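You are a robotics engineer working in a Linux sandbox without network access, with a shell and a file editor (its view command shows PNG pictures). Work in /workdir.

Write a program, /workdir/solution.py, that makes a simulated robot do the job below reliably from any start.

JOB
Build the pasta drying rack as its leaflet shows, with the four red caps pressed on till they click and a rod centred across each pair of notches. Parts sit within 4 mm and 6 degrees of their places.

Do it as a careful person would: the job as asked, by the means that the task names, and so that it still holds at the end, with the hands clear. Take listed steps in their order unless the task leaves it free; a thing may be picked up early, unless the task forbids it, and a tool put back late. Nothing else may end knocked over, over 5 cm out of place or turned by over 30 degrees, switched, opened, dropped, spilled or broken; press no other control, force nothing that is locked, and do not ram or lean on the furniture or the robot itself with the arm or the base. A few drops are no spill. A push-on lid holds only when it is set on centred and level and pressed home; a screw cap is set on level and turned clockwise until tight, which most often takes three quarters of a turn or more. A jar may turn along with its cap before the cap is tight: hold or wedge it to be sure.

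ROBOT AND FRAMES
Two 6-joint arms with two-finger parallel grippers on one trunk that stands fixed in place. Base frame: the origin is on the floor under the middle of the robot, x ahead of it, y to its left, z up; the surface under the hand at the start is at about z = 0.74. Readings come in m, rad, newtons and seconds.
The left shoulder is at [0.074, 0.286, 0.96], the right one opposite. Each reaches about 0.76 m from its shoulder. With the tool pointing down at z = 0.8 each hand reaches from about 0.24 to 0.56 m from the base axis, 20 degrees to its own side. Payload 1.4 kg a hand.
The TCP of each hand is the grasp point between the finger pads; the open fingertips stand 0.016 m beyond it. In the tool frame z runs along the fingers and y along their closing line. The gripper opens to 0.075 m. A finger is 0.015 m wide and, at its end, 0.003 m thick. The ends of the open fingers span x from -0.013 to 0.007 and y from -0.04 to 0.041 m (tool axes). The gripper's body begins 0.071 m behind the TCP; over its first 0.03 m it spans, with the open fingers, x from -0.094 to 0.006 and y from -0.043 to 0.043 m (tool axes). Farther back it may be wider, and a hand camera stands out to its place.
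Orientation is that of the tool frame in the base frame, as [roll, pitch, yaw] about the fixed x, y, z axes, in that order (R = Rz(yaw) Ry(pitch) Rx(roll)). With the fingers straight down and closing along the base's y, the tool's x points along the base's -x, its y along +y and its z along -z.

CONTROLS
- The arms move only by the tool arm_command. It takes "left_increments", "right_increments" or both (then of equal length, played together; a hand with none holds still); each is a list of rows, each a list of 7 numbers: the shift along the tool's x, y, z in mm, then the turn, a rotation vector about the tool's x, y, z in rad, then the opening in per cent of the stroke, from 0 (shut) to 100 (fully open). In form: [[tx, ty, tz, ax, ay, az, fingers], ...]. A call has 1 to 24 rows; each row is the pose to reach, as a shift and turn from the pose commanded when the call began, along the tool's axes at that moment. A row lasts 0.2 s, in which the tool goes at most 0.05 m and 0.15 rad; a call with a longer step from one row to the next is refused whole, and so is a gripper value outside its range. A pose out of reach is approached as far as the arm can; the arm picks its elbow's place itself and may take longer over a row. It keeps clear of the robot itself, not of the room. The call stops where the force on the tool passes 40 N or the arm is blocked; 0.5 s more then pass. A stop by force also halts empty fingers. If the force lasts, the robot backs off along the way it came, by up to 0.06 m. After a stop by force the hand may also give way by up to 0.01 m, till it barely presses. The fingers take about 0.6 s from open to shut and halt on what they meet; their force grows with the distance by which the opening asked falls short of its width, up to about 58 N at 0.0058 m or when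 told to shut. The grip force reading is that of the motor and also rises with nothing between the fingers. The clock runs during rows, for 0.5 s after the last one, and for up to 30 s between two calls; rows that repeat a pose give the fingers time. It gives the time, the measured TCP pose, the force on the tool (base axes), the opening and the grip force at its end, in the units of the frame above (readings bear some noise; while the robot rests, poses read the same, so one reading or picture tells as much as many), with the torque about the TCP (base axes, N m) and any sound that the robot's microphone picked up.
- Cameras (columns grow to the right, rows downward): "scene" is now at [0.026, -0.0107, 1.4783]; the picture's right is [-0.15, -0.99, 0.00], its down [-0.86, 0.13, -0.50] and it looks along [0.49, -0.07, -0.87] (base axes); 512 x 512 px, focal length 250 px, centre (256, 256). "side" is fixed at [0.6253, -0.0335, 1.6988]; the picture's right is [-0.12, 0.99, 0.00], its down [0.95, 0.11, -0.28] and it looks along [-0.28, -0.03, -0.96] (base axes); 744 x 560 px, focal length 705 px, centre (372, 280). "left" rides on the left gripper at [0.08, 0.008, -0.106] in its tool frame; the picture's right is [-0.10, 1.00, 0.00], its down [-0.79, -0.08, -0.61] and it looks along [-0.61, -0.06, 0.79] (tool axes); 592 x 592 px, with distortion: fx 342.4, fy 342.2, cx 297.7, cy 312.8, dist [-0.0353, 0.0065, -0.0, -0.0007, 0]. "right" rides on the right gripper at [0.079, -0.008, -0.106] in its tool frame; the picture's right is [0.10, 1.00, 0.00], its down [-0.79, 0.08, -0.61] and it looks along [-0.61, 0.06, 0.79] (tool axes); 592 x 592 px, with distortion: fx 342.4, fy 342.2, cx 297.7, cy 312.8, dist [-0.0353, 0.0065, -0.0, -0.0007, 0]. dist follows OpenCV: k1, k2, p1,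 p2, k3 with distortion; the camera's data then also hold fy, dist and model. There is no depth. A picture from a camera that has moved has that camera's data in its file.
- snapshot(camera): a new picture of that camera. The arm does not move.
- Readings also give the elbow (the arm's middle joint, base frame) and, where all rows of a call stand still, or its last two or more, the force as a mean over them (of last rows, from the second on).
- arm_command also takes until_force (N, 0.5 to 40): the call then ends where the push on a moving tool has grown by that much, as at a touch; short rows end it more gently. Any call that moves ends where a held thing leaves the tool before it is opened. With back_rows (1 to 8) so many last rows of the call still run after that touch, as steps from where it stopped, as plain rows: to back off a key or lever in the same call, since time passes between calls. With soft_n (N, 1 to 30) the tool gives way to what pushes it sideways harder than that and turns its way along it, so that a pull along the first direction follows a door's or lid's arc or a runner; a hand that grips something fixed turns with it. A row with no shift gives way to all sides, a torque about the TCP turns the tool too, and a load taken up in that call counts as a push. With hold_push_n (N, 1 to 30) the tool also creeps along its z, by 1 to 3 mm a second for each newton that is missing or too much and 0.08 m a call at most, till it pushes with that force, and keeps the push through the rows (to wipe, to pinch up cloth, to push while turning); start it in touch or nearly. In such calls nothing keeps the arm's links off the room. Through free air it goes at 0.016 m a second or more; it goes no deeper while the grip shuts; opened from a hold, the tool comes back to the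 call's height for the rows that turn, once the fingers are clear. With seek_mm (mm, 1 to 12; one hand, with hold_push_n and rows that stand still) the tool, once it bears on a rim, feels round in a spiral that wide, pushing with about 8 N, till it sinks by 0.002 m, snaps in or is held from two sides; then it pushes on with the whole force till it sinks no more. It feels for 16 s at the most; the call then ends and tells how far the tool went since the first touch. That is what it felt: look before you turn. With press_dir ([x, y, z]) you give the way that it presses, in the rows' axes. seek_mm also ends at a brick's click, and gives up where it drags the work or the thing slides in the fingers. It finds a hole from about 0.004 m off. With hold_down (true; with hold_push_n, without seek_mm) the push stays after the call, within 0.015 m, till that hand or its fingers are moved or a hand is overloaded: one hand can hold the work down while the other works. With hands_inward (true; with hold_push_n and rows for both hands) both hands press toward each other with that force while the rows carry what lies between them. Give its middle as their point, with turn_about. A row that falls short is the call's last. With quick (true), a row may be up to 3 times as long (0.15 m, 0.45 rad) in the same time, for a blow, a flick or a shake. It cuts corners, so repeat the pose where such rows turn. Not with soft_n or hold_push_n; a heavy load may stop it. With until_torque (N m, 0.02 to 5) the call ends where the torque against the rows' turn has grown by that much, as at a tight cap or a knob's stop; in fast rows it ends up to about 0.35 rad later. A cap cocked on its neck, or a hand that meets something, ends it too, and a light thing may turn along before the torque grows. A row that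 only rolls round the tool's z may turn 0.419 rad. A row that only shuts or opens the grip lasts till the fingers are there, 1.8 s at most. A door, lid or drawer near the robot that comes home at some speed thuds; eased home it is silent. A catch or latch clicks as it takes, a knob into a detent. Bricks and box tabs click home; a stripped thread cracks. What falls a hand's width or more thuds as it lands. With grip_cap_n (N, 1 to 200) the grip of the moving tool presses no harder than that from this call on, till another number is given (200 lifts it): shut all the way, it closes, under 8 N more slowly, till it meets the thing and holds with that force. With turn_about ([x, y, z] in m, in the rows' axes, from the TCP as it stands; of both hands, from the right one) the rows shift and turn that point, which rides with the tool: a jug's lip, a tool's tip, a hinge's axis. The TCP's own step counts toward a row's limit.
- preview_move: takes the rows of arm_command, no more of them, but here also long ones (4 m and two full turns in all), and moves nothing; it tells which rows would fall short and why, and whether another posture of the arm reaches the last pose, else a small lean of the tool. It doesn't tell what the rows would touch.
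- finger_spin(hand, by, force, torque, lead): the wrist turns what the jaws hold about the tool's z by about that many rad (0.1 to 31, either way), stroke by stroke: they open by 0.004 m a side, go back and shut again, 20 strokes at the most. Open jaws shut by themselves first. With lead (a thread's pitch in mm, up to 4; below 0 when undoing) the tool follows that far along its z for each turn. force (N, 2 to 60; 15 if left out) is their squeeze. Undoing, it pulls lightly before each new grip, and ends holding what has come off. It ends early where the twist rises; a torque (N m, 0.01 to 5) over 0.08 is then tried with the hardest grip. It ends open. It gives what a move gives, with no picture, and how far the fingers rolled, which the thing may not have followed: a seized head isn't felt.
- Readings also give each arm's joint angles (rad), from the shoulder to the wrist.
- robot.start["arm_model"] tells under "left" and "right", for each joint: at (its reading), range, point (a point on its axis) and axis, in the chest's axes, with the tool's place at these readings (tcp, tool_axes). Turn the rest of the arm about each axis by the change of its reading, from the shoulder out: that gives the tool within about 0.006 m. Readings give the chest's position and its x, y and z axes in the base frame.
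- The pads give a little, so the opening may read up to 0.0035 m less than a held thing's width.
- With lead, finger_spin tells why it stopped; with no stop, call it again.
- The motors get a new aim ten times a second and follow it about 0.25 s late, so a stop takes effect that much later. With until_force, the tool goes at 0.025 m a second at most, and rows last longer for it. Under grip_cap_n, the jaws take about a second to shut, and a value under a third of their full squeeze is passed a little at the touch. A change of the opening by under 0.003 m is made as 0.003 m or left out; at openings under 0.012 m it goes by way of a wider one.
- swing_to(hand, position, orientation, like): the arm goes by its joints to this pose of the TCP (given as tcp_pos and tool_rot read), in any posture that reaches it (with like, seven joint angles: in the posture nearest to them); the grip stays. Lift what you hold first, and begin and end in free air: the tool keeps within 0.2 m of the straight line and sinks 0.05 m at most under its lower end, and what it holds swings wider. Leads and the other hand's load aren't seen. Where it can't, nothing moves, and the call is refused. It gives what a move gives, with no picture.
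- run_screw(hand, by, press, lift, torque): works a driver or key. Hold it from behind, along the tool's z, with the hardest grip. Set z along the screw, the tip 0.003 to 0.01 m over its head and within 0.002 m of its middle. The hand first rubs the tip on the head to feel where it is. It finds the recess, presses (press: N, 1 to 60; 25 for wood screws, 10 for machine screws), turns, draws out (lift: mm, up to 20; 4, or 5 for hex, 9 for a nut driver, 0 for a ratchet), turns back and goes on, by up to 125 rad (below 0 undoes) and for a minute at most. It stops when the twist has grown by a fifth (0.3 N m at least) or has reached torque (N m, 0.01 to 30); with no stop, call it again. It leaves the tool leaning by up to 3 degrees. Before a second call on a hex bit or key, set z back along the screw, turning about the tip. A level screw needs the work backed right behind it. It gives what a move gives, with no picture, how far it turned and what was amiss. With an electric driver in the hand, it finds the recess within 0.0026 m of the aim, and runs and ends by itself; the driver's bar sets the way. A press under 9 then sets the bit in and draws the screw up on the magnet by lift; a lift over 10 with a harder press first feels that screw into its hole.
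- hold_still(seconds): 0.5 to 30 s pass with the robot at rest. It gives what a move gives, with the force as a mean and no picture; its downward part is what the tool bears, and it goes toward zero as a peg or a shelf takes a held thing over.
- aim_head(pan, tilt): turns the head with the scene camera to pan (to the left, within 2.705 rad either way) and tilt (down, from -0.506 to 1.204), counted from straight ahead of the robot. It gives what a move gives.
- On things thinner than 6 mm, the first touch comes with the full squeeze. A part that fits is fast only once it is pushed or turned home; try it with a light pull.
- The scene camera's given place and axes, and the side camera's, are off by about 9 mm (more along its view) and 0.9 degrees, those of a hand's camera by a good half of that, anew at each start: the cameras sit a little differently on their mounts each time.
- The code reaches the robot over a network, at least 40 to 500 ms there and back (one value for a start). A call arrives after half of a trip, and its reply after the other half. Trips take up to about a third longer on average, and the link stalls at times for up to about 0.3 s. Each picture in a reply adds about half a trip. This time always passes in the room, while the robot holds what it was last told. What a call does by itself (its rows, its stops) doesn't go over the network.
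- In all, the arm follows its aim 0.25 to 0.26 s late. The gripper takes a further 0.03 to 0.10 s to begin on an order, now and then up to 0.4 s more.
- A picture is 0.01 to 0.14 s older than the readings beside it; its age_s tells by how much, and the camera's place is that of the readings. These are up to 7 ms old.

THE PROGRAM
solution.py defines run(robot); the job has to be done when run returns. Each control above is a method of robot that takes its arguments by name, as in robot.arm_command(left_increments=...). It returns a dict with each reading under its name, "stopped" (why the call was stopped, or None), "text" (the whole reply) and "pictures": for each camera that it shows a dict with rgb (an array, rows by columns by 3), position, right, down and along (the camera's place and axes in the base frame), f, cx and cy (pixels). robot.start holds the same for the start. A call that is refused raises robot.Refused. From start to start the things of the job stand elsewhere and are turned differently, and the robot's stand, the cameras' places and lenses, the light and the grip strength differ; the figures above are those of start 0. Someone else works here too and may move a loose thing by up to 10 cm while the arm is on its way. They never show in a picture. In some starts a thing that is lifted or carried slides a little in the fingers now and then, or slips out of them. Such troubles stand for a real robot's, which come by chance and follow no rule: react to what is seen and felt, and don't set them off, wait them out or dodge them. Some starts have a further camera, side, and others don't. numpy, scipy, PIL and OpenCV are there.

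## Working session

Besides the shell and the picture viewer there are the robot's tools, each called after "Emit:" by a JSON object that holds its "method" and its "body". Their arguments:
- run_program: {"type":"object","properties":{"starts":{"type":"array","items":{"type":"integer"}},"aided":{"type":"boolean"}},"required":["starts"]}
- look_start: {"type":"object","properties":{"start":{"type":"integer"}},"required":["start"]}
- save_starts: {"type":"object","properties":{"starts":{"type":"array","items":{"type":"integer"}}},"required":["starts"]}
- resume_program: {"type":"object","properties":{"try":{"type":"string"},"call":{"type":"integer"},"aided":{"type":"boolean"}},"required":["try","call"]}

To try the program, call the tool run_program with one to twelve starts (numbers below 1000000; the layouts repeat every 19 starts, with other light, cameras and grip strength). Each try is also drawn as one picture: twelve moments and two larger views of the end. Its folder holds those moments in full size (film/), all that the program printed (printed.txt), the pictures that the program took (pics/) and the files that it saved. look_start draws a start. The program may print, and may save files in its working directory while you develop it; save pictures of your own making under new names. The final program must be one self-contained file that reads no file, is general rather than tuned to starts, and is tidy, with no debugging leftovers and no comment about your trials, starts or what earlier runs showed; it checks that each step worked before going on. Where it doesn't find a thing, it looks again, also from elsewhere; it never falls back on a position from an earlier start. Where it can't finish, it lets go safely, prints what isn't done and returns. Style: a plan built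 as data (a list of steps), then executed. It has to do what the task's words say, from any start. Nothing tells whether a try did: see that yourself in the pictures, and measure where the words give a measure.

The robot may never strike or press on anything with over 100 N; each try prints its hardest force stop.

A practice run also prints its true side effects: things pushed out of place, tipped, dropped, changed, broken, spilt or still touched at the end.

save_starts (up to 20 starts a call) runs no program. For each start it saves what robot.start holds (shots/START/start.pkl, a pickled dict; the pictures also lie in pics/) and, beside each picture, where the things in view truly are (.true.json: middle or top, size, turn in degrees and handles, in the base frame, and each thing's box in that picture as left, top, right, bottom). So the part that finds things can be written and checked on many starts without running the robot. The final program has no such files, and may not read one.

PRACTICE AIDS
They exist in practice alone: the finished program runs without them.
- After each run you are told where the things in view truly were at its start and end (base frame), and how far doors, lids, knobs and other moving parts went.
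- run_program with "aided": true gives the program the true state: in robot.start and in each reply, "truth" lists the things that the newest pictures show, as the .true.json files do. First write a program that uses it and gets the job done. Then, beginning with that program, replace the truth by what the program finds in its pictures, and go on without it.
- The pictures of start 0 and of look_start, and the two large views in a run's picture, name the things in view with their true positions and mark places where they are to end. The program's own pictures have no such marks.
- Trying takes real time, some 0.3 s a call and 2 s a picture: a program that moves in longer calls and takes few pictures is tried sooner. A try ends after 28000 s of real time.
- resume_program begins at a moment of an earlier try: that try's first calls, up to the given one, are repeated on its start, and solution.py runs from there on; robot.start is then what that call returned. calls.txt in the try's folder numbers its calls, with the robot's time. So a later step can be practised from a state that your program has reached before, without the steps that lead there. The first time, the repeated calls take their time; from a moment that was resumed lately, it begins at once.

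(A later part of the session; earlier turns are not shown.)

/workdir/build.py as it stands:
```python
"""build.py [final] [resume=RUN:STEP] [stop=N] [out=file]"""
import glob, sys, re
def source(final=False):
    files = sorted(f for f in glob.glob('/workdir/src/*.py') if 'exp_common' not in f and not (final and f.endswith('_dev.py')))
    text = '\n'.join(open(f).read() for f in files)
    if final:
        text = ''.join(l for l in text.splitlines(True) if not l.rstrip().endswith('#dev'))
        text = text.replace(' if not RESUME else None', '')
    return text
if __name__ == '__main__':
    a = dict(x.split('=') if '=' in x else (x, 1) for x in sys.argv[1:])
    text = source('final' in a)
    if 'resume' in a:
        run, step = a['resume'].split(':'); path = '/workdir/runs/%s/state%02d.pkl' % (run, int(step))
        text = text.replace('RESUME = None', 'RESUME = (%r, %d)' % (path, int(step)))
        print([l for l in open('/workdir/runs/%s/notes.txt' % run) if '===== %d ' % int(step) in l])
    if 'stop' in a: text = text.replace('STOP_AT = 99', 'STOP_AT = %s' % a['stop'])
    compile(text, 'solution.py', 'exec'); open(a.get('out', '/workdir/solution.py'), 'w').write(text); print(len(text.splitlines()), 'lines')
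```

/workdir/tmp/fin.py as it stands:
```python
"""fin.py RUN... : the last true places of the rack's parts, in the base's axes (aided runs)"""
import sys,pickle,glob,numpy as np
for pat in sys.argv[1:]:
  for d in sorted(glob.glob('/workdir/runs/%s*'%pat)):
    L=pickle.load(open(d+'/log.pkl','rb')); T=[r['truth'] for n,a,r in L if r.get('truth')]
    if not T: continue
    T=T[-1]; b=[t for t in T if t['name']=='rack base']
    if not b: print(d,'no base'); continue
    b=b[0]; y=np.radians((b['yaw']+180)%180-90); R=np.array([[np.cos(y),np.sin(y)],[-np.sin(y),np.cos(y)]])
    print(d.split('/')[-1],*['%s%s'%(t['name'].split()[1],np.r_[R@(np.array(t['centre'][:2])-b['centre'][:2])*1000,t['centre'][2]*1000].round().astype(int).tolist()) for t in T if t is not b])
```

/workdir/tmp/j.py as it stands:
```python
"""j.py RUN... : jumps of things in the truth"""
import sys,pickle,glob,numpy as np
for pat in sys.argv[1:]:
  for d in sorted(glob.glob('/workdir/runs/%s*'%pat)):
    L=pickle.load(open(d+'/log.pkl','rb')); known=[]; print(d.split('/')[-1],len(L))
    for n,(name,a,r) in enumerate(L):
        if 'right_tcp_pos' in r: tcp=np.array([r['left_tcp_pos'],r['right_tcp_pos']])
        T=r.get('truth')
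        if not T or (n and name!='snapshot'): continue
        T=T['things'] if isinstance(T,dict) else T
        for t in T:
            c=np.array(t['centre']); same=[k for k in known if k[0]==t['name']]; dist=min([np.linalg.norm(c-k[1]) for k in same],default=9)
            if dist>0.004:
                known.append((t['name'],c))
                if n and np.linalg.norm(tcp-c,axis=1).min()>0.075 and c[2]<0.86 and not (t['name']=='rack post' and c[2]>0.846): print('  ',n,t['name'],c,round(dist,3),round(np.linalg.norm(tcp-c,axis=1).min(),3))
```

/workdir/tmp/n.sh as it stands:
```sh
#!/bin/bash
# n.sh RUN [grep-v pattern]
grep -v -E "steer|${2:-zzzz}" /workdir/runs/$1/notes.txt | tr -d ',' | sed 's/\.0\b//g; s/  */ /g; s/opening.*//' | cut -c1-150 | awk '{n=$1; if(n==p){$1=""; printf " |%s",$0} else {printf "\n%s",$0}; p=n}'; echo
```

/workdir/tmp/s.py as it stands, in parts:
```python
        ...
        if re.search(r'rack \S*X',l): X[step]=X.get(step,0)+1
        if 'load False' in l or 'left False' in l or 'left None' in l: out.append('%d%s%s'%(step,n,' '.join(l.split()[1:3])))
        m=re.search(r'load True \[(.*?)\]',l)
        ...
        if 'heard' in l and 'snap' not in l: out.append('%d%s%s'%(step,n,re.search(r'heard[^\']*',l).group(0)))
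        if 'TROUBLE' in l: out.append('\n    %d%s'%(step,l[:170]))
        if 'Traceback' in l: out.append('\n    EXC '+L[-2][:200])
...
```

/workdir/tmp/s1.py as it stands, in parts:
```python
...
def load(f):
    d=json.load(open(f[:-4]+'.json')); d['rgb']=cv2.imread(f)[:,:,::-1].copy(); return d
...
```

```bash
cd /workdir; python3 tmp/s.py 026; python3 tmp/fin.py 026_start3; grep -E "pressed|check|left" runs/026_start3/notes.txt | cut -c1-130
```

```text
026_start3 last 20 t ('978.3', '116.9') pecks {} X {12: 4, 19: 1} 14[532]load False 15[563]load False
026_start3 post[52, 110, 849] post[53, -110, 849] post[-52, 110, 849] post[-51, -111, 849] rail[53, -1, 929] rail[-51, -1, 929] rod[1, -51, 935] rod[0, 16, 935] rod[-1, -17, 935] rod[1, -82, 935] rod[-1, 49, 935] rod[-1, 82, 935] cap[52, 110, 951] cap[53, -110, 951] cap[-51, -111, 951]
[329] ===== 9 fit the far left cap clock 443.1 cpu 0.5291
[329]  choice left -1.04 [325.2, -226.0, 740.6] tilt 40 spin 5.06
[359]   pressed 8 [-1.7, 1.5, -0.1] [0.6, -1.0, 8.2] []
[360]   pressed 14 [-3.2, 3.2, -2.2] [-1.5, -0.3, 11.4] []
[361] ['stops so far: 1', 'stopped in row 2 (left hand): the arm was blocked; the commanded pose is now the measured one'] clock: 
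[362]   pressed 20 [6.3, -2.2, 3.3] [-0.5, 0.3, 0.5] ['stops so far: 1']
[366]   left [[0.5, -0.2, 0.3], [0.2, -0.2, 0.3]]
[393]   pressed 8 [0.2, 0.2, 0.2] [2.9, 1.2, 10.0] ['stops so far: 1']
[394]   pressed 14 [-1.2, -0.3, -0.6] [3.2, 1.6, 15.3] ['stops so far: 1']
[395]   pressed 20 [-3.3, -0.9, -3.5] [-3.6, -0.7, 16.0] ['heard: snap', 'stops so far: 1']
[399]   left [[-0.2, -0.1, 1.1], [-0.1, -0.2, 1.1]]
[399] ===== 11 fit the near left cap clock 547.6 cpu 15.63
[399]  choice left -0.49 [286.9, 84.9, 740.0] tilt 20 spin 4.36
[431]   pressed 8 [-0.6, 0.4, 1.6] [3.7, -2.3, 8.4] ['stops so far: 1']
[432]   pressed 14 [-1.0, 0.9, 0.7] [-1.5, -0.1, 12.8] ['stops so far: 1']
[433]   pressed 20 [-2.8, 2.4, -1.2] [2.2, -1.2, 19.0] ['heard: snap', 'stops so far: 1']
[437]   left [[-0.0, 0.4, 1.4], [-0.1, 0.4, 1.4]]
[475]   pressed 8 [-1.1, 0.7, 0.1] [-0.6, -0.2, 9.2] ['stops so far: 1']
[476]   pressed 14 [-2.4, -0.7, -1.7] [-0.1, 0.1, 14.4] ['stops so far: 1']
[477]   pressed 20 [-4.2, -1.3, -4.1] [0.3, -0.5, 17.4] ['heard: snap', 'stops so far: 1']
[481]   left [[0.2, 0.5, 0.0], [0.2, 0.6, 0.0]]
[481]  choice left -0.93 [498.2, 191.8, 758.3] tilt 28 spin 0.00 end
[509]   left [[0.0, 0.3, 0.2], [-0.0, -0.0, -0.2]]
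[509]  choice left -0.85 [499.4, 273.4, 757.9] tilt 24 spin 0.00 end
[539]   left [[-0.4, -0.4, 0.8], [-0.4, -0.6, 0.2]]
[539]  choice left -0.81 [499.2, 219.0, 757.8] tilt 24 spin 0.00 end
[568]   left [[-1.2, -0.2, 0.4], [-1.2, -0.2, 0.4]]
[568]  choice left -0.73 [499.5, 246.1, 757.7] tilt 20 spin 0.00 end
[597]   left [[-0.6, 0.0, 0.7], [-0.5, 0.7, -0.2]]
[597]  choice left -0.69 [497.6, 164.7, 758.1] tilt 20 spin 0.00 end
[628]   left [[-1.4, 0.7, -0.1], [-1.5, 0.5, -0.6]]
[628]  choice left -0.78 [497.4, 137.6, 757.7] tilt 24 spin 6.11 end
[662]   left [[0.4, -0.1, -0.6], [0.6, 0.4, -1.0]]
[662] ===== 19 check the rack clock 947.2 cpu 108.8
[671]   check far left post 0.8 [[-0.1, -0.1, 0.1], [0.1, -0.2, 0.1]]
[671]   check far right post 0.7722 [[-0.0, 0.1, -0.0], [0.0, 0.0, -0.0]]
[671]   check near left post 0.8547 [[-0.2, 0.0, -0.0], [-0.1, 0.1, -0.0]]
[671]   check near right post 0.8491 [[-0.0, 0.1, 0.0], [0.1, 0.0, 0.0]]
[671]   check far rail 0.8438 [[-0.1, -0.2, -0.1], [0.1, -0.2, -0.1]]
[671]   check near rail 0.7929 [[0.2, -0.1, -0.1], [-0.0, -0.1, -0.3]]
[671]   check far left cap 0.9328 [[0.2, 0.1, 0.4], [-0.2, 0.1, 0.4]]
[671]   check far right cap 0.9701 [[0.1, -0.0, 0.4], [0.0, 0.1, 0.4]]
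[671]   check near left cap 0.9588 [[0.3, 0.2, 0.3], [-0.0, 0.1, 0.3]]
[671]   check near right cap 0.9412 [[0.2, -0.3, 0.2], [-0.0, 0.0, 0.2]]
[671]   check rod 1 0.6633 [[0.7, 0.1, -0.1], [0.6, -0.3, -0.3]]
[671]   check rod 2 0.6471 [[-1.2, -0.2, 0.1], [-1.2, -0.2, -0.0]]
[671]   check rod 3 0.6838 [[-0.9, -0.5, 0.1], [-0.9, -0.4, -0.1]]
[671]   check rod 4 0.6083 [[-0.1, -0.3, 0.1], [-0.0, 0.2, -0.3]]
[671]   check rod 5 0.6333 [[-1.4, 0.5, 0.0], [-1.4, 0.4, -0.3]]
[671]   check rod 6 0.7019 [[-1.0, 0.3, 0.1], [-0.9, 0.7, -0.2]]
```

```bash
cd /workdir; python3 - <<'E'
import pickle
log=pickle.load(open('/workdir/runs/026_start3/log.pkl','rb'))
print([l for l in log[361-329][2]['text'].splitlines() if 'heard' in l or 'stop' in l])
E
python3 - <<'E'
p='/workdir/tmp/s.py'; s=open(p).read()
s=s.replace("if 'load False' in l or 'left False' in l or 'left None' in l:","if 'load False' in l:")
s=s.replace("        if 'TROUBLE' in l","        if 'blocked' in l: out.append('%d%sblocked'%(step,n))\n        if 'TROUBLE' in l")
open(p,'w').write(s)
E
python3 build.py
```

```text
['heard: snap', 'stops so far: 1', 'stopped in row 2 (left hand): the arm was blocked; the commanded pose is now the measured one']
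2057 lines
```

Emit:
{"method": "run_program", "body": {"starts": [7,8,10,11,12,13,14,15,16,17], "aided": true}}

```text
start 7: the program ran to its end; ended at 982 s after 704 calls; force stops 0; side effects: none; picture: runs/027_start7/film.png
truly, at the start (base frame, m): rack base middle [0.406, -0.087, 0.754], turned -89.0 degrees; rack post middle [0.275, -0.28, 0.848], turned -84.0 degrees; rack post middle [0.327, -0.274, 0.848], turned -84.0 degrees; rack post middle [0.379, -0.269, 0.848], turned -84.0 degrees; rack post middle [0.431, -0.263, 0.848], turned -84.0 degrees; notched rail middle [0.293, -0.054, 0.751], turned -88.0 degrees; notched rail middle [0.23, 0.005, 0.751], turned -92.0 degrees; drying rod middle [0.414, 0.219, 0.758], turned -85.0 degrees; drying rod middle [0.416, 0.192, 0.758], turned -85.0 degrees; drying rod middle [0.419, 0.165, 0.758], turned -85.0 degrees; drying rod middle [0.421, 0.139, 0.758], turned -85.0 degrees; drying rod middle [0.424, 0.112, 0.758], turned -85.0 degrees; drying rod middle [0.427, 0.085, 0.758], turned -85.0 degrees; post cap middle [0.534, -0.227, 0.75], turned 89.0 degrees; post cap middle [0.633, -0.308, 0.75], turned -131.0 degrees; post cap middle [0.489, -0.29, 0.75], turned -19.0 degrees
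truly, at the end (base frame, m): rack base middle [0.406, -0.087, 0.754], turned -89.0 degrees; rack post middle [0.456, 0.024, 0.849], turned -54.0 degrees; rack post middle [0.461, -0.195, 0.849], turned -74.0 degrees; rack post middle [0.351, 0.022, 0.849], turned -53.0 degrees; rack post middle [0.357, -0.198, 0.849], turned -94.0 degrees; notched rail middle [0.458, -0.086, 0.929], turned -89.0 degrees; notched rail middle [0.354, -0.088, 0.929], turned -89.0 degrees; drying rod middle [0.405, -0.07, 0.935], turned -89.0 degrees; drying rod middle [0.405, -0.038, 0.935], turned -89.0 degrees; drying rod middle [0.404, -0.005, 0.935], turned -89.0 degrees; drying rod middle [0.406, -0.136, 0.935], turned -89.0 degrees; drying rod middle [0.407, -0.169, 0.935], turned -89.0 degrees; drying rod middle [0.404, -0.104, 0.935], turned -89.0 degrees; post cap middle [0.352, 0.022, 0.951], turned 110.0 degrees; post cap middle [0.357, -0.198, 0.951], turned -122.0 degrees; post cap middle [0.461, -0.195, 0.951], turned 0.0 degrees
fit the rod 5: the rod does not sit right

start 8: the program ran to its end; ended at 199 s after 109 calls; force stops 0; side effects: none; picture: runs/027_start8/film.png
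truly, at the start (base frame, m): rack base middle [0.507, -0.14, 0.754], turned -87.0 degrees; rack post middle [0.432, -0.315, 0.848], turned -90.0 degrees; rack post middle [0.484, -0.315, 0.848], turned -90.0 degrees; rack post middle [0.536, -0.315, 0.848], turned -90.0 degrees; rack post middle [0.588, -0.315, 0.848], turned -90.0 degrees; notched rail middle [0.405, -0.13, 0.751], turned -90.0 degrees; notched rail middle [0.332, -0.081, 0.751], turned -101.0 degrees; drying rod middle [0.489, 0.176, 0.758], turned -79.0 degrees; drying rod middle [0.495, 0.15, 0.758], turned -79.0 degrees; drying rod middle [0.5, 0.123, 0.758], turned -79.0 degrees; drying rod middle [0.505, 0.097, 0.758], turned -79.0 degrees; drying rod middle [0.51, 0.07, 0.758], turned -79.0 degrees; drying rod middle [0.516, 0.044, 0.758], turned -79.0 degrees; post cap middle [0.332, -0.33, 0.75], turned 142.0 degrees; post cap middle [0.379, -0.302, 0.75], turned 4.0 degrees; post cap middle [0.589, -0.382, 0.75], turned 50.0 degrees
truly, at the end (base frame, m): rack base middle [0.507, -0.14, 0.754], turned -87.0 degrees; rack post middle [0.432, -0.315, 0.848], turned -90.0 degrees; rack post middle [0.484, -0.315, 0.848], turned -90.0 degrees; rack post middle [0.536, -0.315, 0.848], turned -90.0 degrees; rack post middle [0.588, -0.315, 0.848], turned -90.0 degrees; notched rail middle [0.405, -0.13, 0.751], turned -90.0 degrees; notched rail middle [0.332, -0.081, 0.751], turned -101.0 degrees; drying rod middle [0.489, 0.176, 0.758], turned -79.0 degrees; drying rod middle [0.495, 0.15, 0.758], turned -79.0 degrees; drying rod middle [0.5, 0.123, 0.758], turned -79.0 degrees; drying rod middle [0.505, 0.097, 0.758], turned -79.0 degrees; drying rod middle [0.51, 0.07, 0.758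], turned -79.0 degrees; drying rod middle [0.516, 0.044, 0.758], turned -79.0 degrees; post cap middle [0.332, -0.33, 0.75], turned 142.0 degrees; post cap middle [0.379, -0.302, 0.75], turned 4.0 degrees; post cap middle [0.589, -0.382, 0.75], turned 50.0 degrees
find the parts: the base is not seen
find the parts: the base is not seen
find the parts: the base is not seen
Not done: find the parts; bring the caps within reach; bring the rails within reach; fit the far left post; fit the far right post; fit the near left post; fit the near right post; fit the far rail; fit the near rail; fit the far left cap; fit the far right cap; fit the near left cap; fit the near right cap; fit the rod 1; fit the rod 2; fit the rod 3; fit the rod 4; fit the rod 5; fit the rod 6; check the rack; take the hands away

start 10: the program ran to its end; ended at 1259 s after 718 calls; force stops 0; side effects: none; picture: runs/027_start10/film.png
truly, at the start (base frame, m): rack base middle [0.429, -0.016, 0.754], turned -89.0 degrees; rack post middle [0.377, -0.243, 0.848], turned -80.0 degrees; rack post middle [0.428, -0.234, 0.848], turned -80.0 degrees; rack post middle [0.479, -0.225, 0.848], turned -80.0 degrees; rack post middle [0.531, -0.217, 0.848], turned -80.0 degrees; notched rail middle [0.298, -0.023, 0.751], turned -87.0 degrees; notched rail middle [0.225, -0.023, 0.751], turned -82.0 degrees; drying rod middle [0.409, 0.282, 0.758], turned -94.0 degrees; drying rod middle [0.407, 0.255, 0.758], turned -94.0 degrees; drying rod middle [0.405, 0.228, 0.758], turned -94.0 degrees; drying rod middle [0.402, 0.201, 0.758], turned -94.0 degrees; drying rod middle [0.4, 0.174, 0.758], turned -94.0 degrees; drying rod middle [0.398, 0.147, 0.758], turned -94.0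 degrees; post cap middle [0.185, -0.222, 0.75], turned 160.0 degrees; post cap middle [0.323, -0.237, 0.75], turned -3.0 degrees; post cap middle [0.555, 0.048, 0.75], turned 77.0 degrees
truly, at the end (base frame, m): rack base middle [0.429, -0.016, 0.754], turned -89.0 degrees; rack post middle [0.48, 0.094, 0.849], turned -49.0 degrees; rack post middle [0.482, -0.126, 0.849], turned -59.0 degrees; rack post middle [0.376, 0.093, 0.849], turned -38.0 degrees; rack post middle [0.378, -0.127, 0.849], turned -58.0 degrees; notched rail middle [0.48, -0.016, 0.929], turned -89.0 degrees; notched rail middle [0.377, -0.017, 0.929], turned -90.0 degrees; drying rod middle [0.428, 0.0, 0.935], turned -90.0 degrees; drying rod middle [0.429, -0.033, 0.935], turned -89.0 degrees; drying rod middle [0.428, -0.1, 0.935], turned -90.0 degrees; drying rod middle [0.428, -0.065, 0.935], turned -90.0 degrees; drying rod middle [0.428, 0.034, 0.935], turned -90.0 degrees; drying rod middle [0.428, 0.066, 0.935], turned -90.0 degrees; post cap middle [0.48, 0.094, 0.951], turned -47.0 degrees; post cap middle [0.376, 0.094, 0.951], turned 17.0 degrees; post cap middle [0.378, -0.127, 0.951], turned 80.0 degrees
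bring the caps within reach: the cap is not where it was

start 11: the program ran to its end; ended at 1028 s after 680 calls; force stops 0; side effects: none; picture: runs/027_start11/film.png
truly, at the start (base frame, m): rack base middle [0.474, -0.08, 0.754], turned -93.0 degrees; rack post middle [0.335, -0.286, 0.848], turned -105.0 degrees; rack post middle [0.385, -0.299, 0.848], turned -105.0 degrees; rack post middle [0.435, -0.312, 0.848], turned -105.0 degrees; rack post middle [0.486, -0.326, 0.848], turned -105.0 degrees; notched rail middle [0.347, -0.068, 0.751], turned -93.0 degrees; notched rail middle [0.269, 0.002, 0.751], turned -73.0 degrees; drying rod middle [0.48, 0.227, 0.758], turned -99.0 degrees; drying rod middle [0.476, 0.201, 0.758], turned -99.0 degrees; drying rod middle [0.472, 0.174, 0.758], turned -99.0 degrees; drying rod middle [0.468, 0.147, 0.758], turned -99.0 degrees; drying rod middle [0.464, 0.121, 0.758], turned -99.0 degrees; drying rod middle [0.459, 0.094, 0.758], turned -99.0 degrees; post cap middle [0.579, -0.274, 0.75], turned -132.0 degrees; post cap middle [0.617, -0.344, 0.75], turned -108.0 degrees; post cap middle [0.241, -0.278, 0.75], turned -96.0 degrees
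truly, at the end (base frame, m): rack base middle [0.474, -0.08, 0.754], turned -93.0 degrees; rack post middle [0.532, 0.027, 0.85], turned -69.0 degrees; rack post middle [0.521, -0.193, 0.849], turned -79.0 degrees; rack post middle [0.427, 0.032, 0.85], turned -48.0 degrees; rack post middle [0.417, -0.187, 0.849], turned -88.0 degrees; notched rail middle [0.527, -0.083, 0.929], turned -93.0 degrees; notched rail middle [0.422, -0.078, 0.929], turned -93.0 degrees; drying rod middle [0.477, 0.002, 0.935], turned -93.0 degrees; drying rod middle [0.478, -0.031, 0.935], turned -93.0 degrees; drying rod middle [0.478, -0.064, 0.935], turned -93.0 degrees; drying rod middle [0.477, -0.097, 0.935], turned -93.0 degrees; drying rod middle [0.473, -0.13, 0.935], turned -93.0 degrees; drying rod middle [0.472, -0.163, 0.935], turned -93.0 degrees; post cap middle [0.521, -0.193, 0.951], turned -127.0 degrees; post cap middle [0.427, 0.032, 0.951], turned -51.0 degrees; post cap middle [0.532, 0.027, 0.951], turned -41.0 degrees

start 12: the program ran to its end; ended at 591 s after 385 calls; force stops 0; side effects: none; picture: runs/027_start12/film.png
truly, at the start (base frame, m): rack base middle [0.432, -0.034, 0.754], turned -89.0 degrees; rack post middle [0.37, -0.227, 0.848], turned -85.0 degrees; rack post middle [0.422, -0.223, 0.848], turned -85.0 degrees; rack post middle [0.474, -0.219, 0.848], turned -85.0 degrees; rack post middle [0.526, -0.215, 0.848], turned -85.0 degrees; notched rail middle [0.318, -0.025, 0.751], turned -85.0 degrees; notched rail middle [0.221, -0.008, 0.751], turned -80.0 degrees; drying rod middle [0.345, 0.291, 0.758], turned -94.0 degrees; drying rod middle [0.343, 0.264, 0.758], turned -94.0 degrees; drying rod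 middle [0.341, 0.237, 0.758], turned -94.0 degrees; drying rod middle [0.339, 0.21, 0.758], turned -94.0 degrees; drying rod middle [0.337, 0.183, 0.758], turned -94.0 degrees; drying rod middle [0.335, 0.156, 0.758], turned -94.0 degrees; post cap middle [0.205, -0.207, 0.75], turned 5.0 degrees; post cap middle [0.545, -0.051, 0.75], turned -143.0 degrees; post cap middle [0.305, -0.288, 0.75], turned 130.0 degrees
truly, at the end (base frame, m): rack base middle [0.432, -0.034, 0.754], turned -89.0 degrees; rack post middle [0.483, 0.077, 0.849], turned -55.0 degrees; rack post middle [0.485, -0.143, 0.849], turned -84.0 degrees; rack post middle [0.378, 0.075, 0.849], turned -43.0 degrees; rack post middle [0.381, -0.144, 0.849], turned -73.0 degrees; notched rail middle [0.484, -0.033, 0.929], turned -89.0 degrees; notched rail middle [0.283, 0.014, 0.751], turned -89.0 degrees; drying rod middle [0.345, 0.291, 0.758], turned -94.0 degrees; drying rod middle [0.343, 0.264, 0.758], turned -94.0 degrees; drying rod middle [0.341, 0.237, 0.758], turned -94.0 degrees; drying rod middle [0.339, 0.21, 0.758], turned -94.0 degrees; drying rod middle [0.337, 0.183, 0.758], turned -94.0 degrees; drying rod middle [0.335, 0.156, 0.758], turned -94.0 degrees; post cap middle [0.205, -0.207, 0.75], turned 5.0 degrees; post cap middle [0.266, -0.177, 0.75], turned -92.0 degrees; post cap middle [0.305, -0.288, 0.75], turned 130.0 degrees
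fit the far right post: the post is not where it was
fit the near rail: the rail is not where it was
fit the near rail: something is in the way of the right hand
fit the near rail: something is in the way of the right hand
fit the near rail: something is in the way of the right hand
fit the near rail: something is in the way of the right hand
Not done: fit the near rail; fit the far left cap; fit the far right cap; fit the near left cap; fit the near right cap; fit the rod 1; fit the rod 2; fit the rod 3; fit the rod 4; fit the rod 5; fit the rod 6; check the rack; take the hands away

start 13: the program ran to its end; ended at 1071 s after 698 calls; force stops 0; side effects: none; picture: runs/027_start13/film.png
truly, at the start (base frame, m): rack base middle [0.491, -0.08, 0.754], turned -93.0 degrees; rack post middle [0.381, -0.273, 0.848], turned -88.0 degrees; rack post middle [0.433, -0.271, 0.848], turned -88.0 degrees; rack post middle [0.485, -0.269, 0.848], turned -88.0 degrees; rack post middle [0.537, -0.267, 0.848], turned -88.0 degrees; notched rail middle [0.369, -0.048, 0.751], turned -84.0 degrees; notched rail middle [0.256, -0.11, 0.751], turned -76.0 degrees; drying rod middle [0.473, 0.241, 0.758], turned -88.0 degrees; drying rod middle [0.474, 0.214, 0.758], turned -88.0 degrees; drying rod middle [0.475, 0.187, 0.758], turned -88.0 degrees; drying rod middle [0.476, 0.16, 0.758], turned -88.0 degrees; drying rod middle [0.477, 0.133, 0.758], turned -88.0 degrees; drying rod middle [0.478, 0.106, 0.758], turned -88.0 degrees; post cap middle [0.675, -0.317, 0.75], turned 54.0 degrees; post cap middle [0.532, -0.333, 0.75], turned -170.0 degrees; post cap middle [0.438, -0.35, 0.75], turned 11.0 degrees
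truly, at the end (base frame, m): rack base middle [0.491, -0.08, 0.754], turned -93.0 degrees; rack post middle [0.55, 0.027, 0.849], turned -61.0 degrees; rack post middle [0.537, -0.193, 0.849], turned -82.0 degrees; rack post middle [0.446, 0.033, 0.849], turned -52.0 degrees; rack post middle [0.433, -0.187, 0.849], turned -81.0 degrees; notched rail middle [0.544, -0.082, 0.929], turned -93.0 degrees; notched rail middle [0.44, -0.077, 0.929], turned -93.0 degrees; drying rod middle [0.492, -0.064, 0.935], turned -93.0 degrees; drying rod middle [0.494, -0.031, 0.935], turned -93.0 degrees; drying rod middle [0.495, 0.003, 0.935], turned -93.0 degrees; drying rod middle [0.489, -0.096, 0.935], turned -93.0 degrees; drying rod middle [0.489, -0.129, 0.935], turned -93.0 degrees; drying rod middle [0.487, -0.162, 0.935], turned -93.0 degrees; post cap middle [0.433, -0.187, 0.951], turned 69.0 degrees; post cap middle [0.446, 0.033, 0.951], turned -115.0 degrees; post cap middle [0.537, -0.193, 0.951], turned 26.0 degrees
fit the far right cap: something is in the way of the right hand
fit the far right cap: something is in the way of the right hand
fit the far right cap: something is in the way of the right hand
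fit the near right cap: something is in the way of the right hand
fit the near right cap: something is in the way of the right hand
fit the near right cap: something is in the way of the right hand

start 14: the program ran to its end; ended at 1152 s after 679 calls; force stops 0; side effects: none; picture: runs/027_start14/film.png
truly, at the start (base frame, m): rack base middle [0.457, -0.018, 0.754], turned -89.0 degrees; rack post middle [0.381, -0.202, 0.848], turned -92.0 degrees; rack post middle [0.433, -0.203, 0.848], turned -92.0 degrees; rack post middle [0.485, -0.204, 0.848], turned -92.0 degrees; rack post middle [0.537, -0.206, 0.848], turned -92.0 degrees; notched rail middle [0.355, -0.03, 0.751], turned -90.0 degrees; notched rail middle [0.252, -0.053, 0.751], turned -88.0 degrees; drying rod middle [0.46, 0.278, 0.758], turned -90.0 degrees; drying rod middle [0.46, 0.251, 0.758], turned -90.0 degrees; drying rod middle [0.46, 0.224, 0.758], turned -90.0 degrees; drying rod middle [0.46, 0.197, 0.758], turned -90.0 degrees; drying rod middle [0.46, 0.17, 0.758], turned -90.0 degrees; drying rod middle [0.46, 0.143, 0.758], turned -90.0 degrees; post cap middle [0.504, -0.298, 0.75], turned -55.0 degrees; post cap middle [0.552, -0.263, 0.75], turned -63.0 degrees; post cap middle [0.281, -0.256, 0.75], turned -38.0 degrees
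truly, at the end (base frame, m): rack base middle [0.457, -0.018, 0.754], turned -89.0 degrees; rack post middle [0.508, 0.093, 0.849], turned -71.0 degrees; rack post middle [0.51, -0.127, 0.849], turned -82.0 degrees; rack post middle [0.404, 0.092, 0.849], turned -51.0 degrees; rack post middle [0.406, -0.128, 0.849], turned -71.0 degrees; notched rail middle [0.509, -0.017, 0.929], turned -90.0 degrees; notched rail middle [0.404, -0.019, 0.929], turned -89.0 degrees; drying rod middle [0.456, -0.035, 0.935], turned -89.0 degrees; drying rod middle [0.457, -0.068, 0.935], turned -89.0 degrees; drying rod middle [0.458, -0.1, 0.935], turned -89.0 degrees; drying rod middle [0.457, -0.002, 0.935], turned -89.0 degrees; drying rod middle [0.456, 0.031, 0.935], turned -89.0 degrees; drying rod middle [0.455, 0.064, 0.935], turned -89.0 degrees; post cap middle [0.508, 0.093, 0.951], turned -6.0 degrees; post cap middle [0.51, -0.127, 0.951], turned -84.0 degrees; post cap middle [0.404, 0.092, 0.951], turned -60.0 degrees
fit the far left cap: the cap is not where it was
fit the far left cap: the right arm does not reach there

start 15: the program ran to its end; ended at 1148 s after 762 calls; force stops 0; side effects: none; picture: runs/027_start15/film.png
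truly, at the start (base frame, m): rack base middle [0.475, -0.08, 0.754], turned -90.0 degrees; rack post middle [0.416, -0.258, 0.848], turned -91.0 degrees; rack post middle [0.468, -0.259, 0.848], turned -91.0 degrees; rack post middle [0.52, -0.261, 0.848], turned -91.0 degrees; rack post middle [0.572, -0.262, 0.848], turned -91.0 degrees; notched rail middle [0.381, -0.055, 0.751], turned -90.0 degrees; notched rail middle [0.327, -0.029, 0.751], turned -89.0 degrees; drying rod middle [0.456, 0.237, 0.758], turned -85.0 degrees; drying rod middle [0.459, 0.21, 0.758], turned -85.0 degrees; drying rod middle [0.461, 0.183, 0.758], turned -85.0 degrees; drying rod middle [0.463, 0.157, 0.758], turned -85.0 degrees; drying rod middle [0.466, 0.13, 0.758], turned -85.0 degrees; drying rod middle [0.468, 0.103, 0.758], turned -85.0 degrees; post cap middle [0.59, -0.106, 0.75], turned 160.0 degrees; post cap middle [0.553, -0.333, 0.75], turned 87.0 degrees; post cap middle [0.304, -0.31, 0.75], turned -21.0 degrees
truly, at the end (base frame, m): rack base middle [0.475, -0.08, 0.754], turned -90.0 degrees; rack post middle [0.527, 0.03, 0.849], turned -71.0 degrees; rack post middle [0.527, -0.19, 0.849], turned -89.0 degrees; rack post middle [0.423, 0.03, 0.849], turned -58.0 degrees; rack post middle [0.423, -0.19, 0.849], turned -78.0 degrees; notched rail middle [0.527, -0.08, 0.929], turned -90.0 degrees; notched rail middle [0.423, -0.08, 0.929], turned -90.0 degrees; drying rod middle [0.475, -0.063, 0.935], turned -90.0 degrees; drying rod middle [0.475, -0.031, 0.935], turned -90.0 degrees; drying rod middle [0.474, 0.003, 0.935], turned -90.0 degrees; drying rod middle [0.473, -0.097, 0.935], turned -90.0 degrees; drying rod middle [0.475, -0.129, 0.935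], turned -90.0 degrees; drying rod middle [0.475, -0.163, 0.935], turned -90.0 degrees; post cap middle [0.527, -0.19, 0.951], turned 154.0 degrees; post cap middle [0.527, 0.03, 0.951], turned 105.0 degrees; post cap middle [0.423, 0.03, 0.951], turned -19.0 degrees
find the parts: the views of the base do not agree

start 16: the program ran to its end; ended at 976 s after 624 calls; force stops 0; side effects: none; picture: runs/027_start16/film.png
truly, at the start (base frame, m): rack base middle [0.473, -0.136, 0.754], turned -89.0 degrees; rack post middle [0.386, -0.354, 0.848], turned -91.0 degrees; rack post middle [0.438, -0.355, 0.848], turned -91.0 degrees; rack post middle [0.49, -0.356, 0.848], turned -91.0 degrees; rack post middle [0.542, -0.357, 0.848], turned -91.0 degrees; notched rail middle [0.36, -0.115, 0.751], turned -95.0 degrees; notched rail middle [0.273, -0.131, 0.751], turned -101.0 degrees; drying rod middle [0.369, 0.186, 0.758], turned -79.0 degrees; drying rod middle [0.374, 0.16, 0.758], turned -79.0 degrees; drying rod middle [0.38, 0.133, 0.758], turned -79.0 degrees; drying rod middle [0.385, 0.107, 0.758], turned -79.0 degrees; drying rod middle [0.39, 0.08, 0.758], turned -79.0 degrees; drying rod middle [0.395, 0.054, 0.758], turned -79.0 degrees; post cap middle [0.302, -0.39, 0.75], turned 176.0 degrees; post cap middle [0.61, -0.207, 0.75], turned 100.0 degrees; post cap middle [0.366, -0.271, 0.75], turned 163.0 degrees
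truly, at the end (base frame, m): rack base middle [0.473, -0.136, 0.754], turned -89.0 degrees; rack post middle [0.524, -0.026, 0.849], turned -51.0 degrees; rack post middle [0.526, -0.246, 0.849], turned -78.0 degrees; rack post middle [0.42, -0.027, 0.849], turned -55.0 degrees; rack post middle [0.423, -0.247, 0.849], turned -72.0 degrees; notched rail middle [0.525, -0.136, 0.929], turned -89.0 degrees; notched rail middle [0.422, -0.137, 0.929], turned -89.0 degrees; drying rod middle [0.471, -0.054, 0.935], turned -90.0 degrees; drying rod middle [0.471, -0.086, 0.935], turned -89.0 degrees; drying rod middle [0.473, -0.12, 0.935], turned -89.0 degrees; drying rod middle [0.473, -0.153, 0.935], turned -89.0 degrees; drying rod middle [0.475, -0.185, 0.935], turned -89.0 degrees; drying rod middle [0.475, -0.219, 0.935], turned -89.0 degrees; post cap middle [0.526, -0.246, 0.951], turned -121.0 degrees; post cap middle [0.423, -0.247, 0.951], turned 69.0 degrees; post cap middle [0.524, -0.026, 0.951], turned 172.0 degrees
fit the near rail: the rail is not where it was

start 17: the program ran to its end; ended at 443 s after 295 calls; force stops 0; side effects: none; picture: runs/027_start17/film.png
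truly, at the start (base frame, m): rack base middle [0.489, -0.068, 0.754], turned -88.0 degrees; rack post middle [0.371, -0.262, 0.848], turned -90.0 degrees; rack post middle [0.423, -0.261, 0.848], turned -90.0 degrees; rack post middle [0.475, -0.261, 0.848], turned -90.0 degrees; rack post middle [0.527, -0.261, 0.848], turned -90.0 degrees; notched rail middle [0.355, -0.051, 0.751], turned -85.0 degrees; notched rail middle [0.285, -0.024, 0.751], turned -86.0 degrees; drying rod middle [0.445, 0.242, 0.758], turned -91.0 degrees; drying rod middle [0.444, 0.215, 0.758], turned -91.0 degrees; drying rod middle [0.444, 0.188, 0.758], turned -91.0 degrees; drying rod middle [0.443, 0.161, 0.758], turned -91.0 degrees; drying rod middle [0.442, 0.134, 0.758], turned -91.0 degrees; drying rod middle [0.442, 0.107, 0.758], turned -91.0 degrees; post cap middle [0.389, -0.346, 0.75], turned 66.0 degrees; post cap middle [0.626, -0.215, 0.75], turned -39.0 degrees; post cap middle [0.664, -0.297, 0.75], turned 6.0 degrees
truly, at the end (base frame, m): rack base middle [0.489, -0.068, 0.754], turned -88.0 degrees; rack post middle [0.537, 0.044, 0.849], turned -66.0 degrees; rack post middle [0.544, -0.176, 0.849], turned -87.0 degrees; rack post middle [0.433, 0.04, 0.849], turned -56.0 degrees; rack post middle [0.441, -0.18, 0.849], turned -77.0 degrees; notched rail middle [0.541, -0.067, 0.929], turned -88.0 degrees; notched rail middle [0.285, -0.024, 0.751], turned -86.0 degrees; drying rod middle [0.445, 0.242, 0.758], turned -91.0 degrees; drying rod middle [0.444, 0.215, 0.758], turned -91.0 degrees; drying rod middle [0.444, 0.188, 0.758], turned -91.0 degrees; drying rod middle [0.443, 0.161, 0.758], turned -91.0 degrees; drying rod middle [0.442, 0.134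, 0.758], turned -91.0 degrees; drying rod middle [0.442, 0.107, 0.758], turned -91.0 degrees; post cap middle [0.389, -0.346, 0.75], turned 66.0 degrees; post cap middle [0.626, -0.215, 0.75], turned -39.0 degrees; post cap middle [0.664, -0.297, 0.75], turned 6.0 degrees
fit the far rail: the rail is not where it was
fit the near rail: the right arm was stopped: out of reach
fit the near rail: the right arm was stopped: out of reach
fit the near rail: the right arm was stopped: out of reach
fit the near rail: the right arm was stopped: out of reach
fit the near rail: the right arm was stopped: out of reach
Not done: fit the near rail; fit the far left cap; fit the far right cap; fit the near left cap; fit the near right cap; fit the rod 1; fit the rod 2; fit the rod 3; fit the rod 4; fit the rod 5; fit the rod 6; check the rack; take the hands away
```

```bash
cd /workdir; python3 tmp/s.py 027; python3 tmp/j.py 027 | head -60
```

```text
027_start7 last 20 t ('981.7', '207.1') pecks {4: 2, 6: 2} X {19: 1} 2[36]lay 2[64]lay 15[579]slid[0, 0, 5, 1, 35, -4] 
    17[649] TROUBLE fit the rod 5 the rod does not sit right
027_start8 last 0 t ('199.3', '6.067') pecks {} X {} 
    0[36] TROUBLE find the parts the base is not seen 
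    0[72] TROUBLE find the parts the base is not seen 
    0[108] TROUBLE find the parts the base is not seen
027_start10 last 20 t ('1258', '238.4') pecks {4: 2} X {19: 2} 1[36]lay 
    1[42] TROUBLE bring the caps within reach the cap is not where it was 1[62]lay 2[94]lay 2[119]lay 2[141]lay 4[220]slid[-3, 1, 3, 1, 22, -2]
027_start11 last 20 t ('1028', '276.5') pecks {18: 3} X {14: 1, 15: 3, 16: 7, 17: 6, 18: 20, 19: 2} 8[194]lay 13[433]slid[0, -3, 0, -1, 4, -6] 13[438]slid[-2, 0, 3, 2, -9, 6] 13[442]load False 13[446]load False 16[532]load False 16[534]load False 16[536]load False 16[540]load False 16[542]load False 16[544]load False 16[546]load False 17[582]load False 18[601]slid[4, 1, 4, -8, 17, -42] 18[610]load False 18[618]load False 18[620]load False 18[622]load False 18[624]load False 18[626]load False 18[628]load False 18[630]load False 18[632]load False 18[634]load False 18[636]slid[-1, -1, 4, 4, -106, 5] 18[640]load False 18[642]load False 18[652]load False 18[656]load False 18[664]load False
027_start12 last 8 t ('590.7', '127.3') pecks {5: 2} X {} 1[36]lay 2[64]lay 2[88]lay 2[110]lay 
    4[173] TROUBLE fit the far right post the post is not where it was 
    8[331] TROUBLE fit the near rail the rail is not where it was 8[341]lay 
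    8[350] TROUBLE fit the near rail something is in the way of the right hand 8[352]lay 
    8[360] TROUBLE fit the near rail something is in the way of the right hand 8[362]lay 
    8[370] TROUBLE fit the near rail something is in the way of the right hand 8[372]lay 
    8[380] TROUBLE fit the near rail something is in the way of the right hand
027_start13 last 20 t ('1071', '220.9') pecks {5: 2} X {19: 1} 8[228]lay 9[320]blocked 
    10[344] TROUBLE fit the far right cap something is in the way of the right hand 
    10[349] TROUBLE fit the far right cap something is in the way of the right hand 
    10[354] TROUBLE fit the far right cap something is in the way of the right hand 
    12[408] TROUBLE fit the near right cap something is in the way of the right hand 
    12[417] TROUBLE fit the near right cap something is in the way of the right hand 
    12[428] TROUBLE fit the near right cap something is in the way of the right hand 15[556]slid[2, 4, 1, -1, -3, 10] 15[560]slid[-3, -1, 2, -2, -42, -6]
027_start14 last 20 t ('1152', '239') pecks {3: 2, 4: 2, 6: 2} X {9: 1, 12: 2, 14: 1, 19: 1} 8[254]lay 
    9[322] TROUBLE fit the far left cap the cap is not where it was 
    9[378] TROUBLE fit the far left cap the right arm does not reach there 14[522]slid[4, 0, 7, -1, 117, -2] 14[539]slid[2, 0, -2, -2, -51, -7] 14[545]slid[-1, 0, 1, 6, 61, 12]
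027_start15 last 20 t ('1148', '254.5') pecks {3: 3, 11: 2} X {11: 1, 16: 3, 17: 4, 18: 2} 
    0[36] TROUBLE find the parts the views of the base do not agree 1[72]lay 9[402]blocked 13[577]slid[3, 0, 1, -1, -33, 2] 13[579]load False 13[581]slid[-3, 0, -1, 0, 36, -2] 14[609]load False 15[645]load False 16[682]load False 16[684]load False 17[711]load False 18[744]load False 18[746]load False
027_start16 last 20 t ('976.3', '204.4') pecks {5: 2} X {19: 1} 8[216]lay 
    8[220] TROUBLE fit the near rail the rail is not where it was
027_start17 last 8 t ('443.2', '69.54') pecks {} X {} 
    7[188] TROUBLE fit the far rail the rail is not where it was 7[214]slid[0, 3, 0, 3, -9, 1] 
    8[247] TROUBLE fit the near rail the right arm was stopped: out of reach 
    8[258] TROUBLE fit the near rail the right arm was stopped: out of reach 
    8[269] TROUBLE fit the near rail the right arm was stopped: out of reach 
    8[280] TROUBLE fit the near rail the right arm was stopped: out of reach 
    8[291] TROUBLE fit the near rail the right arm was stopped: out of reach
027_start10 719
   543 drying rod [0.405 0.228 0.804] 0.046 0.08
   574 drying rod [0.402 0.201 0.803] 0.027 0.079
027_start11 681
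   433 drying rod [0.458 0.091 0.798] 0.04 0.085
   467 drying rod [0.463 0.119 0.798] 0.028 0.086
   498 drying rod [0.468 0.145 0.797] 0.026 0.087
   526 drying rod [0.474 0.171 0.804] 0.028 0.082
   572 drying rod [0.477 0.2   0.804] 0.029 0.082
   601 drying rod [0.478 0.227 0.785] 0.027 0.084
027_start12 386
   331 notched rail [ 0.301 -0.012  0.751] 0.021 0.082
   335 notched rail [0.283 0.014 0.751] 0.032 0.298
027_start13 699
   497 drying rod [0.477 0.106 0.799] 0.041 0.089
   529 drying rod [0.476 0.131 0.797] 0.025 0.089
   556 drying rod [0.475 0.162 0.796] 0.031 0.09
   596 drying rod [0.473 0.242 0.801] 0.043 0.084
   629 drying rod [0.475 0.215 0.802] 0.027 0.084
   671 drying rod [0.475 0.189 0.803] 0.026 0.084
027_start14 680
   320 post cap [ 0.3   -0.255  0.751] 0.019 0.079
   322 post cap [ 0.358 -0.25   0.75 ] 0.058 0.089
   494 drying rod [0.46  0.223 0.8  ] 0.042 0.083
   522 drying rod [0.459 0.249 0.783] 0.025 0.087
   566 drying rod [0.46  0.278 0.803] 0.035 0.081
027_start15 763
   568 drying rod [0.467 0.102 0.799] 0.041 0.075
   601 drying rod [0.466 0.131 0.799] 0.029 0.079
   634 drying rod [0.463 0.157 0.798] 0.026 0.075
   667 drying rod [0.454 0.238 0.799] 0.041 0.081
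   705 drying rod [0.458 0.211 0.801] 0.027 0.083
   738 drying rod [0.462 0.184 0.801] 0.027 0.086
027_start16 625
   220 notched rail [ 0.322 -0.148  0.751] 0.05 0.078
027_start17 296
027_start7 705
   498 drying rod [0.423 0.113 0.799] 0.041 0.081
   533 drying rod [0.422 0.139 0.798] 0.026 0.08
027_start8 110
```

```bash
cd /workdir; bash tmp/n.sh 027_start8 | head -5; echo; bash tmp/n.sh 027_start12 | awk -F'[][]' '($2>165 && $2<186) || ($2>325 && $2<362)'; echo; bash tmp/n.sh 027_start17 | awk -F'[][]' '($2>183 && $2<216) || ($2>232 && $2<260)'; grep -m1 "out of reach" runs/027_start17/notes.txt
```

```text
[2] ===== 0 find the parts clock 2 cpu 0.3763
[36] sightings ['r' 'r' 'r' 'r' 'l'] | TROUBLE find the parts the base is not seen
[72] sightings ['r' 'r' 'r' 'r' 'r' 'r' 'r'] | TROUBLE find the parts the base is not seen
[108] sightings ['r' 'r' 'r' 'r' 'r' 'r' 'r'] | TROUBLE find the parts the base is not seen

[169] rack .o | left [[1.3 1.1 0.3] [1.2 1 0.3]] | truth post[-0.8 0 -0] | ===== 4 fit the far right post clock 270.9 cpu 88.7 | choice right -0.31 [370.4 -223.7 767.1] tilt 16 spin 0.35
[173] TROUBLE fit the far right post the post is not where it was
[183] guess [370.4 -223.7 767.1 1.4 -1.2 0.1] [370.4 -221 770.8 -36.9 -1.1 -7.2] 0.1684 | guess [420 -220 767 0 0 0] [422.9 -218.5 767.3 1.7 -1.4 -0] 0.8079 | guess [442 -218 767 0 0 0] [422.9 -218.5 766.9 1.3 -0.5 -0.1] 0.79 | guess [236 416 767 0 0 0] [236.2 413 767.8 -22.3 -2.9 0] 0.1176 | truth post[1 0.1 0.6] | choice right -0.32 [422.9 -218.5 767.3] tilt 16 spin 0.17
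[327] rack ooo..o | left [[0.1 0.2 0.2] [0.6 0.2 -0]] | truth rail[0.5 -0 0.1] | ===== 8 fit the near rail clock 491.5 cpu 118.4 | choice right -1.10 [329.4 -53.4 740] tilt 20 spin 0.00
[331] TROUBLE fit the near rail the rail is not where it was
[341] guess [329.4 -53.4 740 1.1 -0.4 21.9] [327 -54.7 738.8 11.5 -5.1 18.7] 0 | guess [282 24 740 0 0 0] [281.1 16.9 739.9 -0.7 -2.1 18.8] 0.8891 | truth rail[-0.4 -0.7 -0.1] | layover right -0.92 [281.1 16.9 739.9] tilt 4 spin 0.00 [330.3 -51.8 739.9]
[345] miss [[7.3 10.4 15.8]]
[347] miss [[9.2 11.6 15.3]]
[349] miss [[8.9 11.2 15.3]]
[350] TROUBLE fit the near rail something is in the way of the right hand
[352] layover right -0.94 [280.7 16.8 739.9] tilt 4 spin 0.00 [330.3 -51.8 739.9]
[357] miss [[8.2 11.6 14.3]]
[359] miss [[8.9 12.7 14.3]]
[360] TROUBLE fit the near rail something is in the way of the right hand

[184] rack ooooo | left [[0 -0.1 -0.1] [0.1 -0 -0.1]] | truth post[-0.1 0.3 -0] | ===== 7 fit the far rail clock 287.2 cpu 59.19 | choice right -1.66 [361.8 -47.9 740.2] tilt 40 spin 0.00
[188] TROUBLE fit the far rail the rail is not where it was
[198] guess [361.8 -47.9 740.2 -0.8 -2.6 118.5] [382.3 -31.2 740.5 13.4 -54.8 183.2] 0.6158 | guess [390 -60 740 0 0 174.5] [387.9 -63.6 739.8 -1.1 1.1 177.5] 0.9431 | truth rail[-0.2 -1.8 -0.3] | choice right -1.65 [387.9 -63.6 739.8] tilt 40 spin 0.00
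[204] miss [[-0.6 -0.9 7.9]]
[206] miss [[0.6 0.5 4.4]]
[208] miss [[-1 -0.9 -1.5]]
[211] at grasp [1.2 3.2 2.3]
[212] shut 18.9 [1.2 3.1 2.2]
[214] load True [0.2 3.2 -0.2 3.3 -9 1.2] 
[233] rack ooo.. | load True [-0 -0 -0 -0.1 0.2 -0.1] | sunk [[-0.3 -0.9 -0] [-0.7 -0.9 0.9]]
[237] rack .oo..o | left [[-0.2 -0.5 0.1] [0.6 -0.4 -0]] | truth rail[0.4 0.3 0] | ===== 8 fit the near rail clock 365.7 cpu 66.39 | choice right -1.79 [290.4 -22.5 740.3] tilt 16 spin 0.00
[242] miss [[0.5 1.6 7.5]]
[244] miss [[0.2 0.9 2.6]]
[246] ['chest axes: [[1 0 0] [0 1 0] [0 0 1]]' 'head pan tilt: [-0.173 1.028]'] clock: 376.9
[247] TROUBLE fit the near rail the right arm was stopped: out of reach
[249] choice right -1.80 [290.4 -22.5 740.3] tilt 16 spin 0.00
[253] miss [[-0.9 -0.4 4.9]]
[255] miss [[-0.6 -0.1 -0.6]]
[257] ['chest axes: [[1 0 0] [0 1 0] [0 0 1]]' 'head pan tilt: [-0.173 1.028]'] clock: 391
[258] TROUBLE fit the near rail the right arm was stopped: out of reach
[247] TROUBLE fit the near rail the right arm was stopped: out of reach
```

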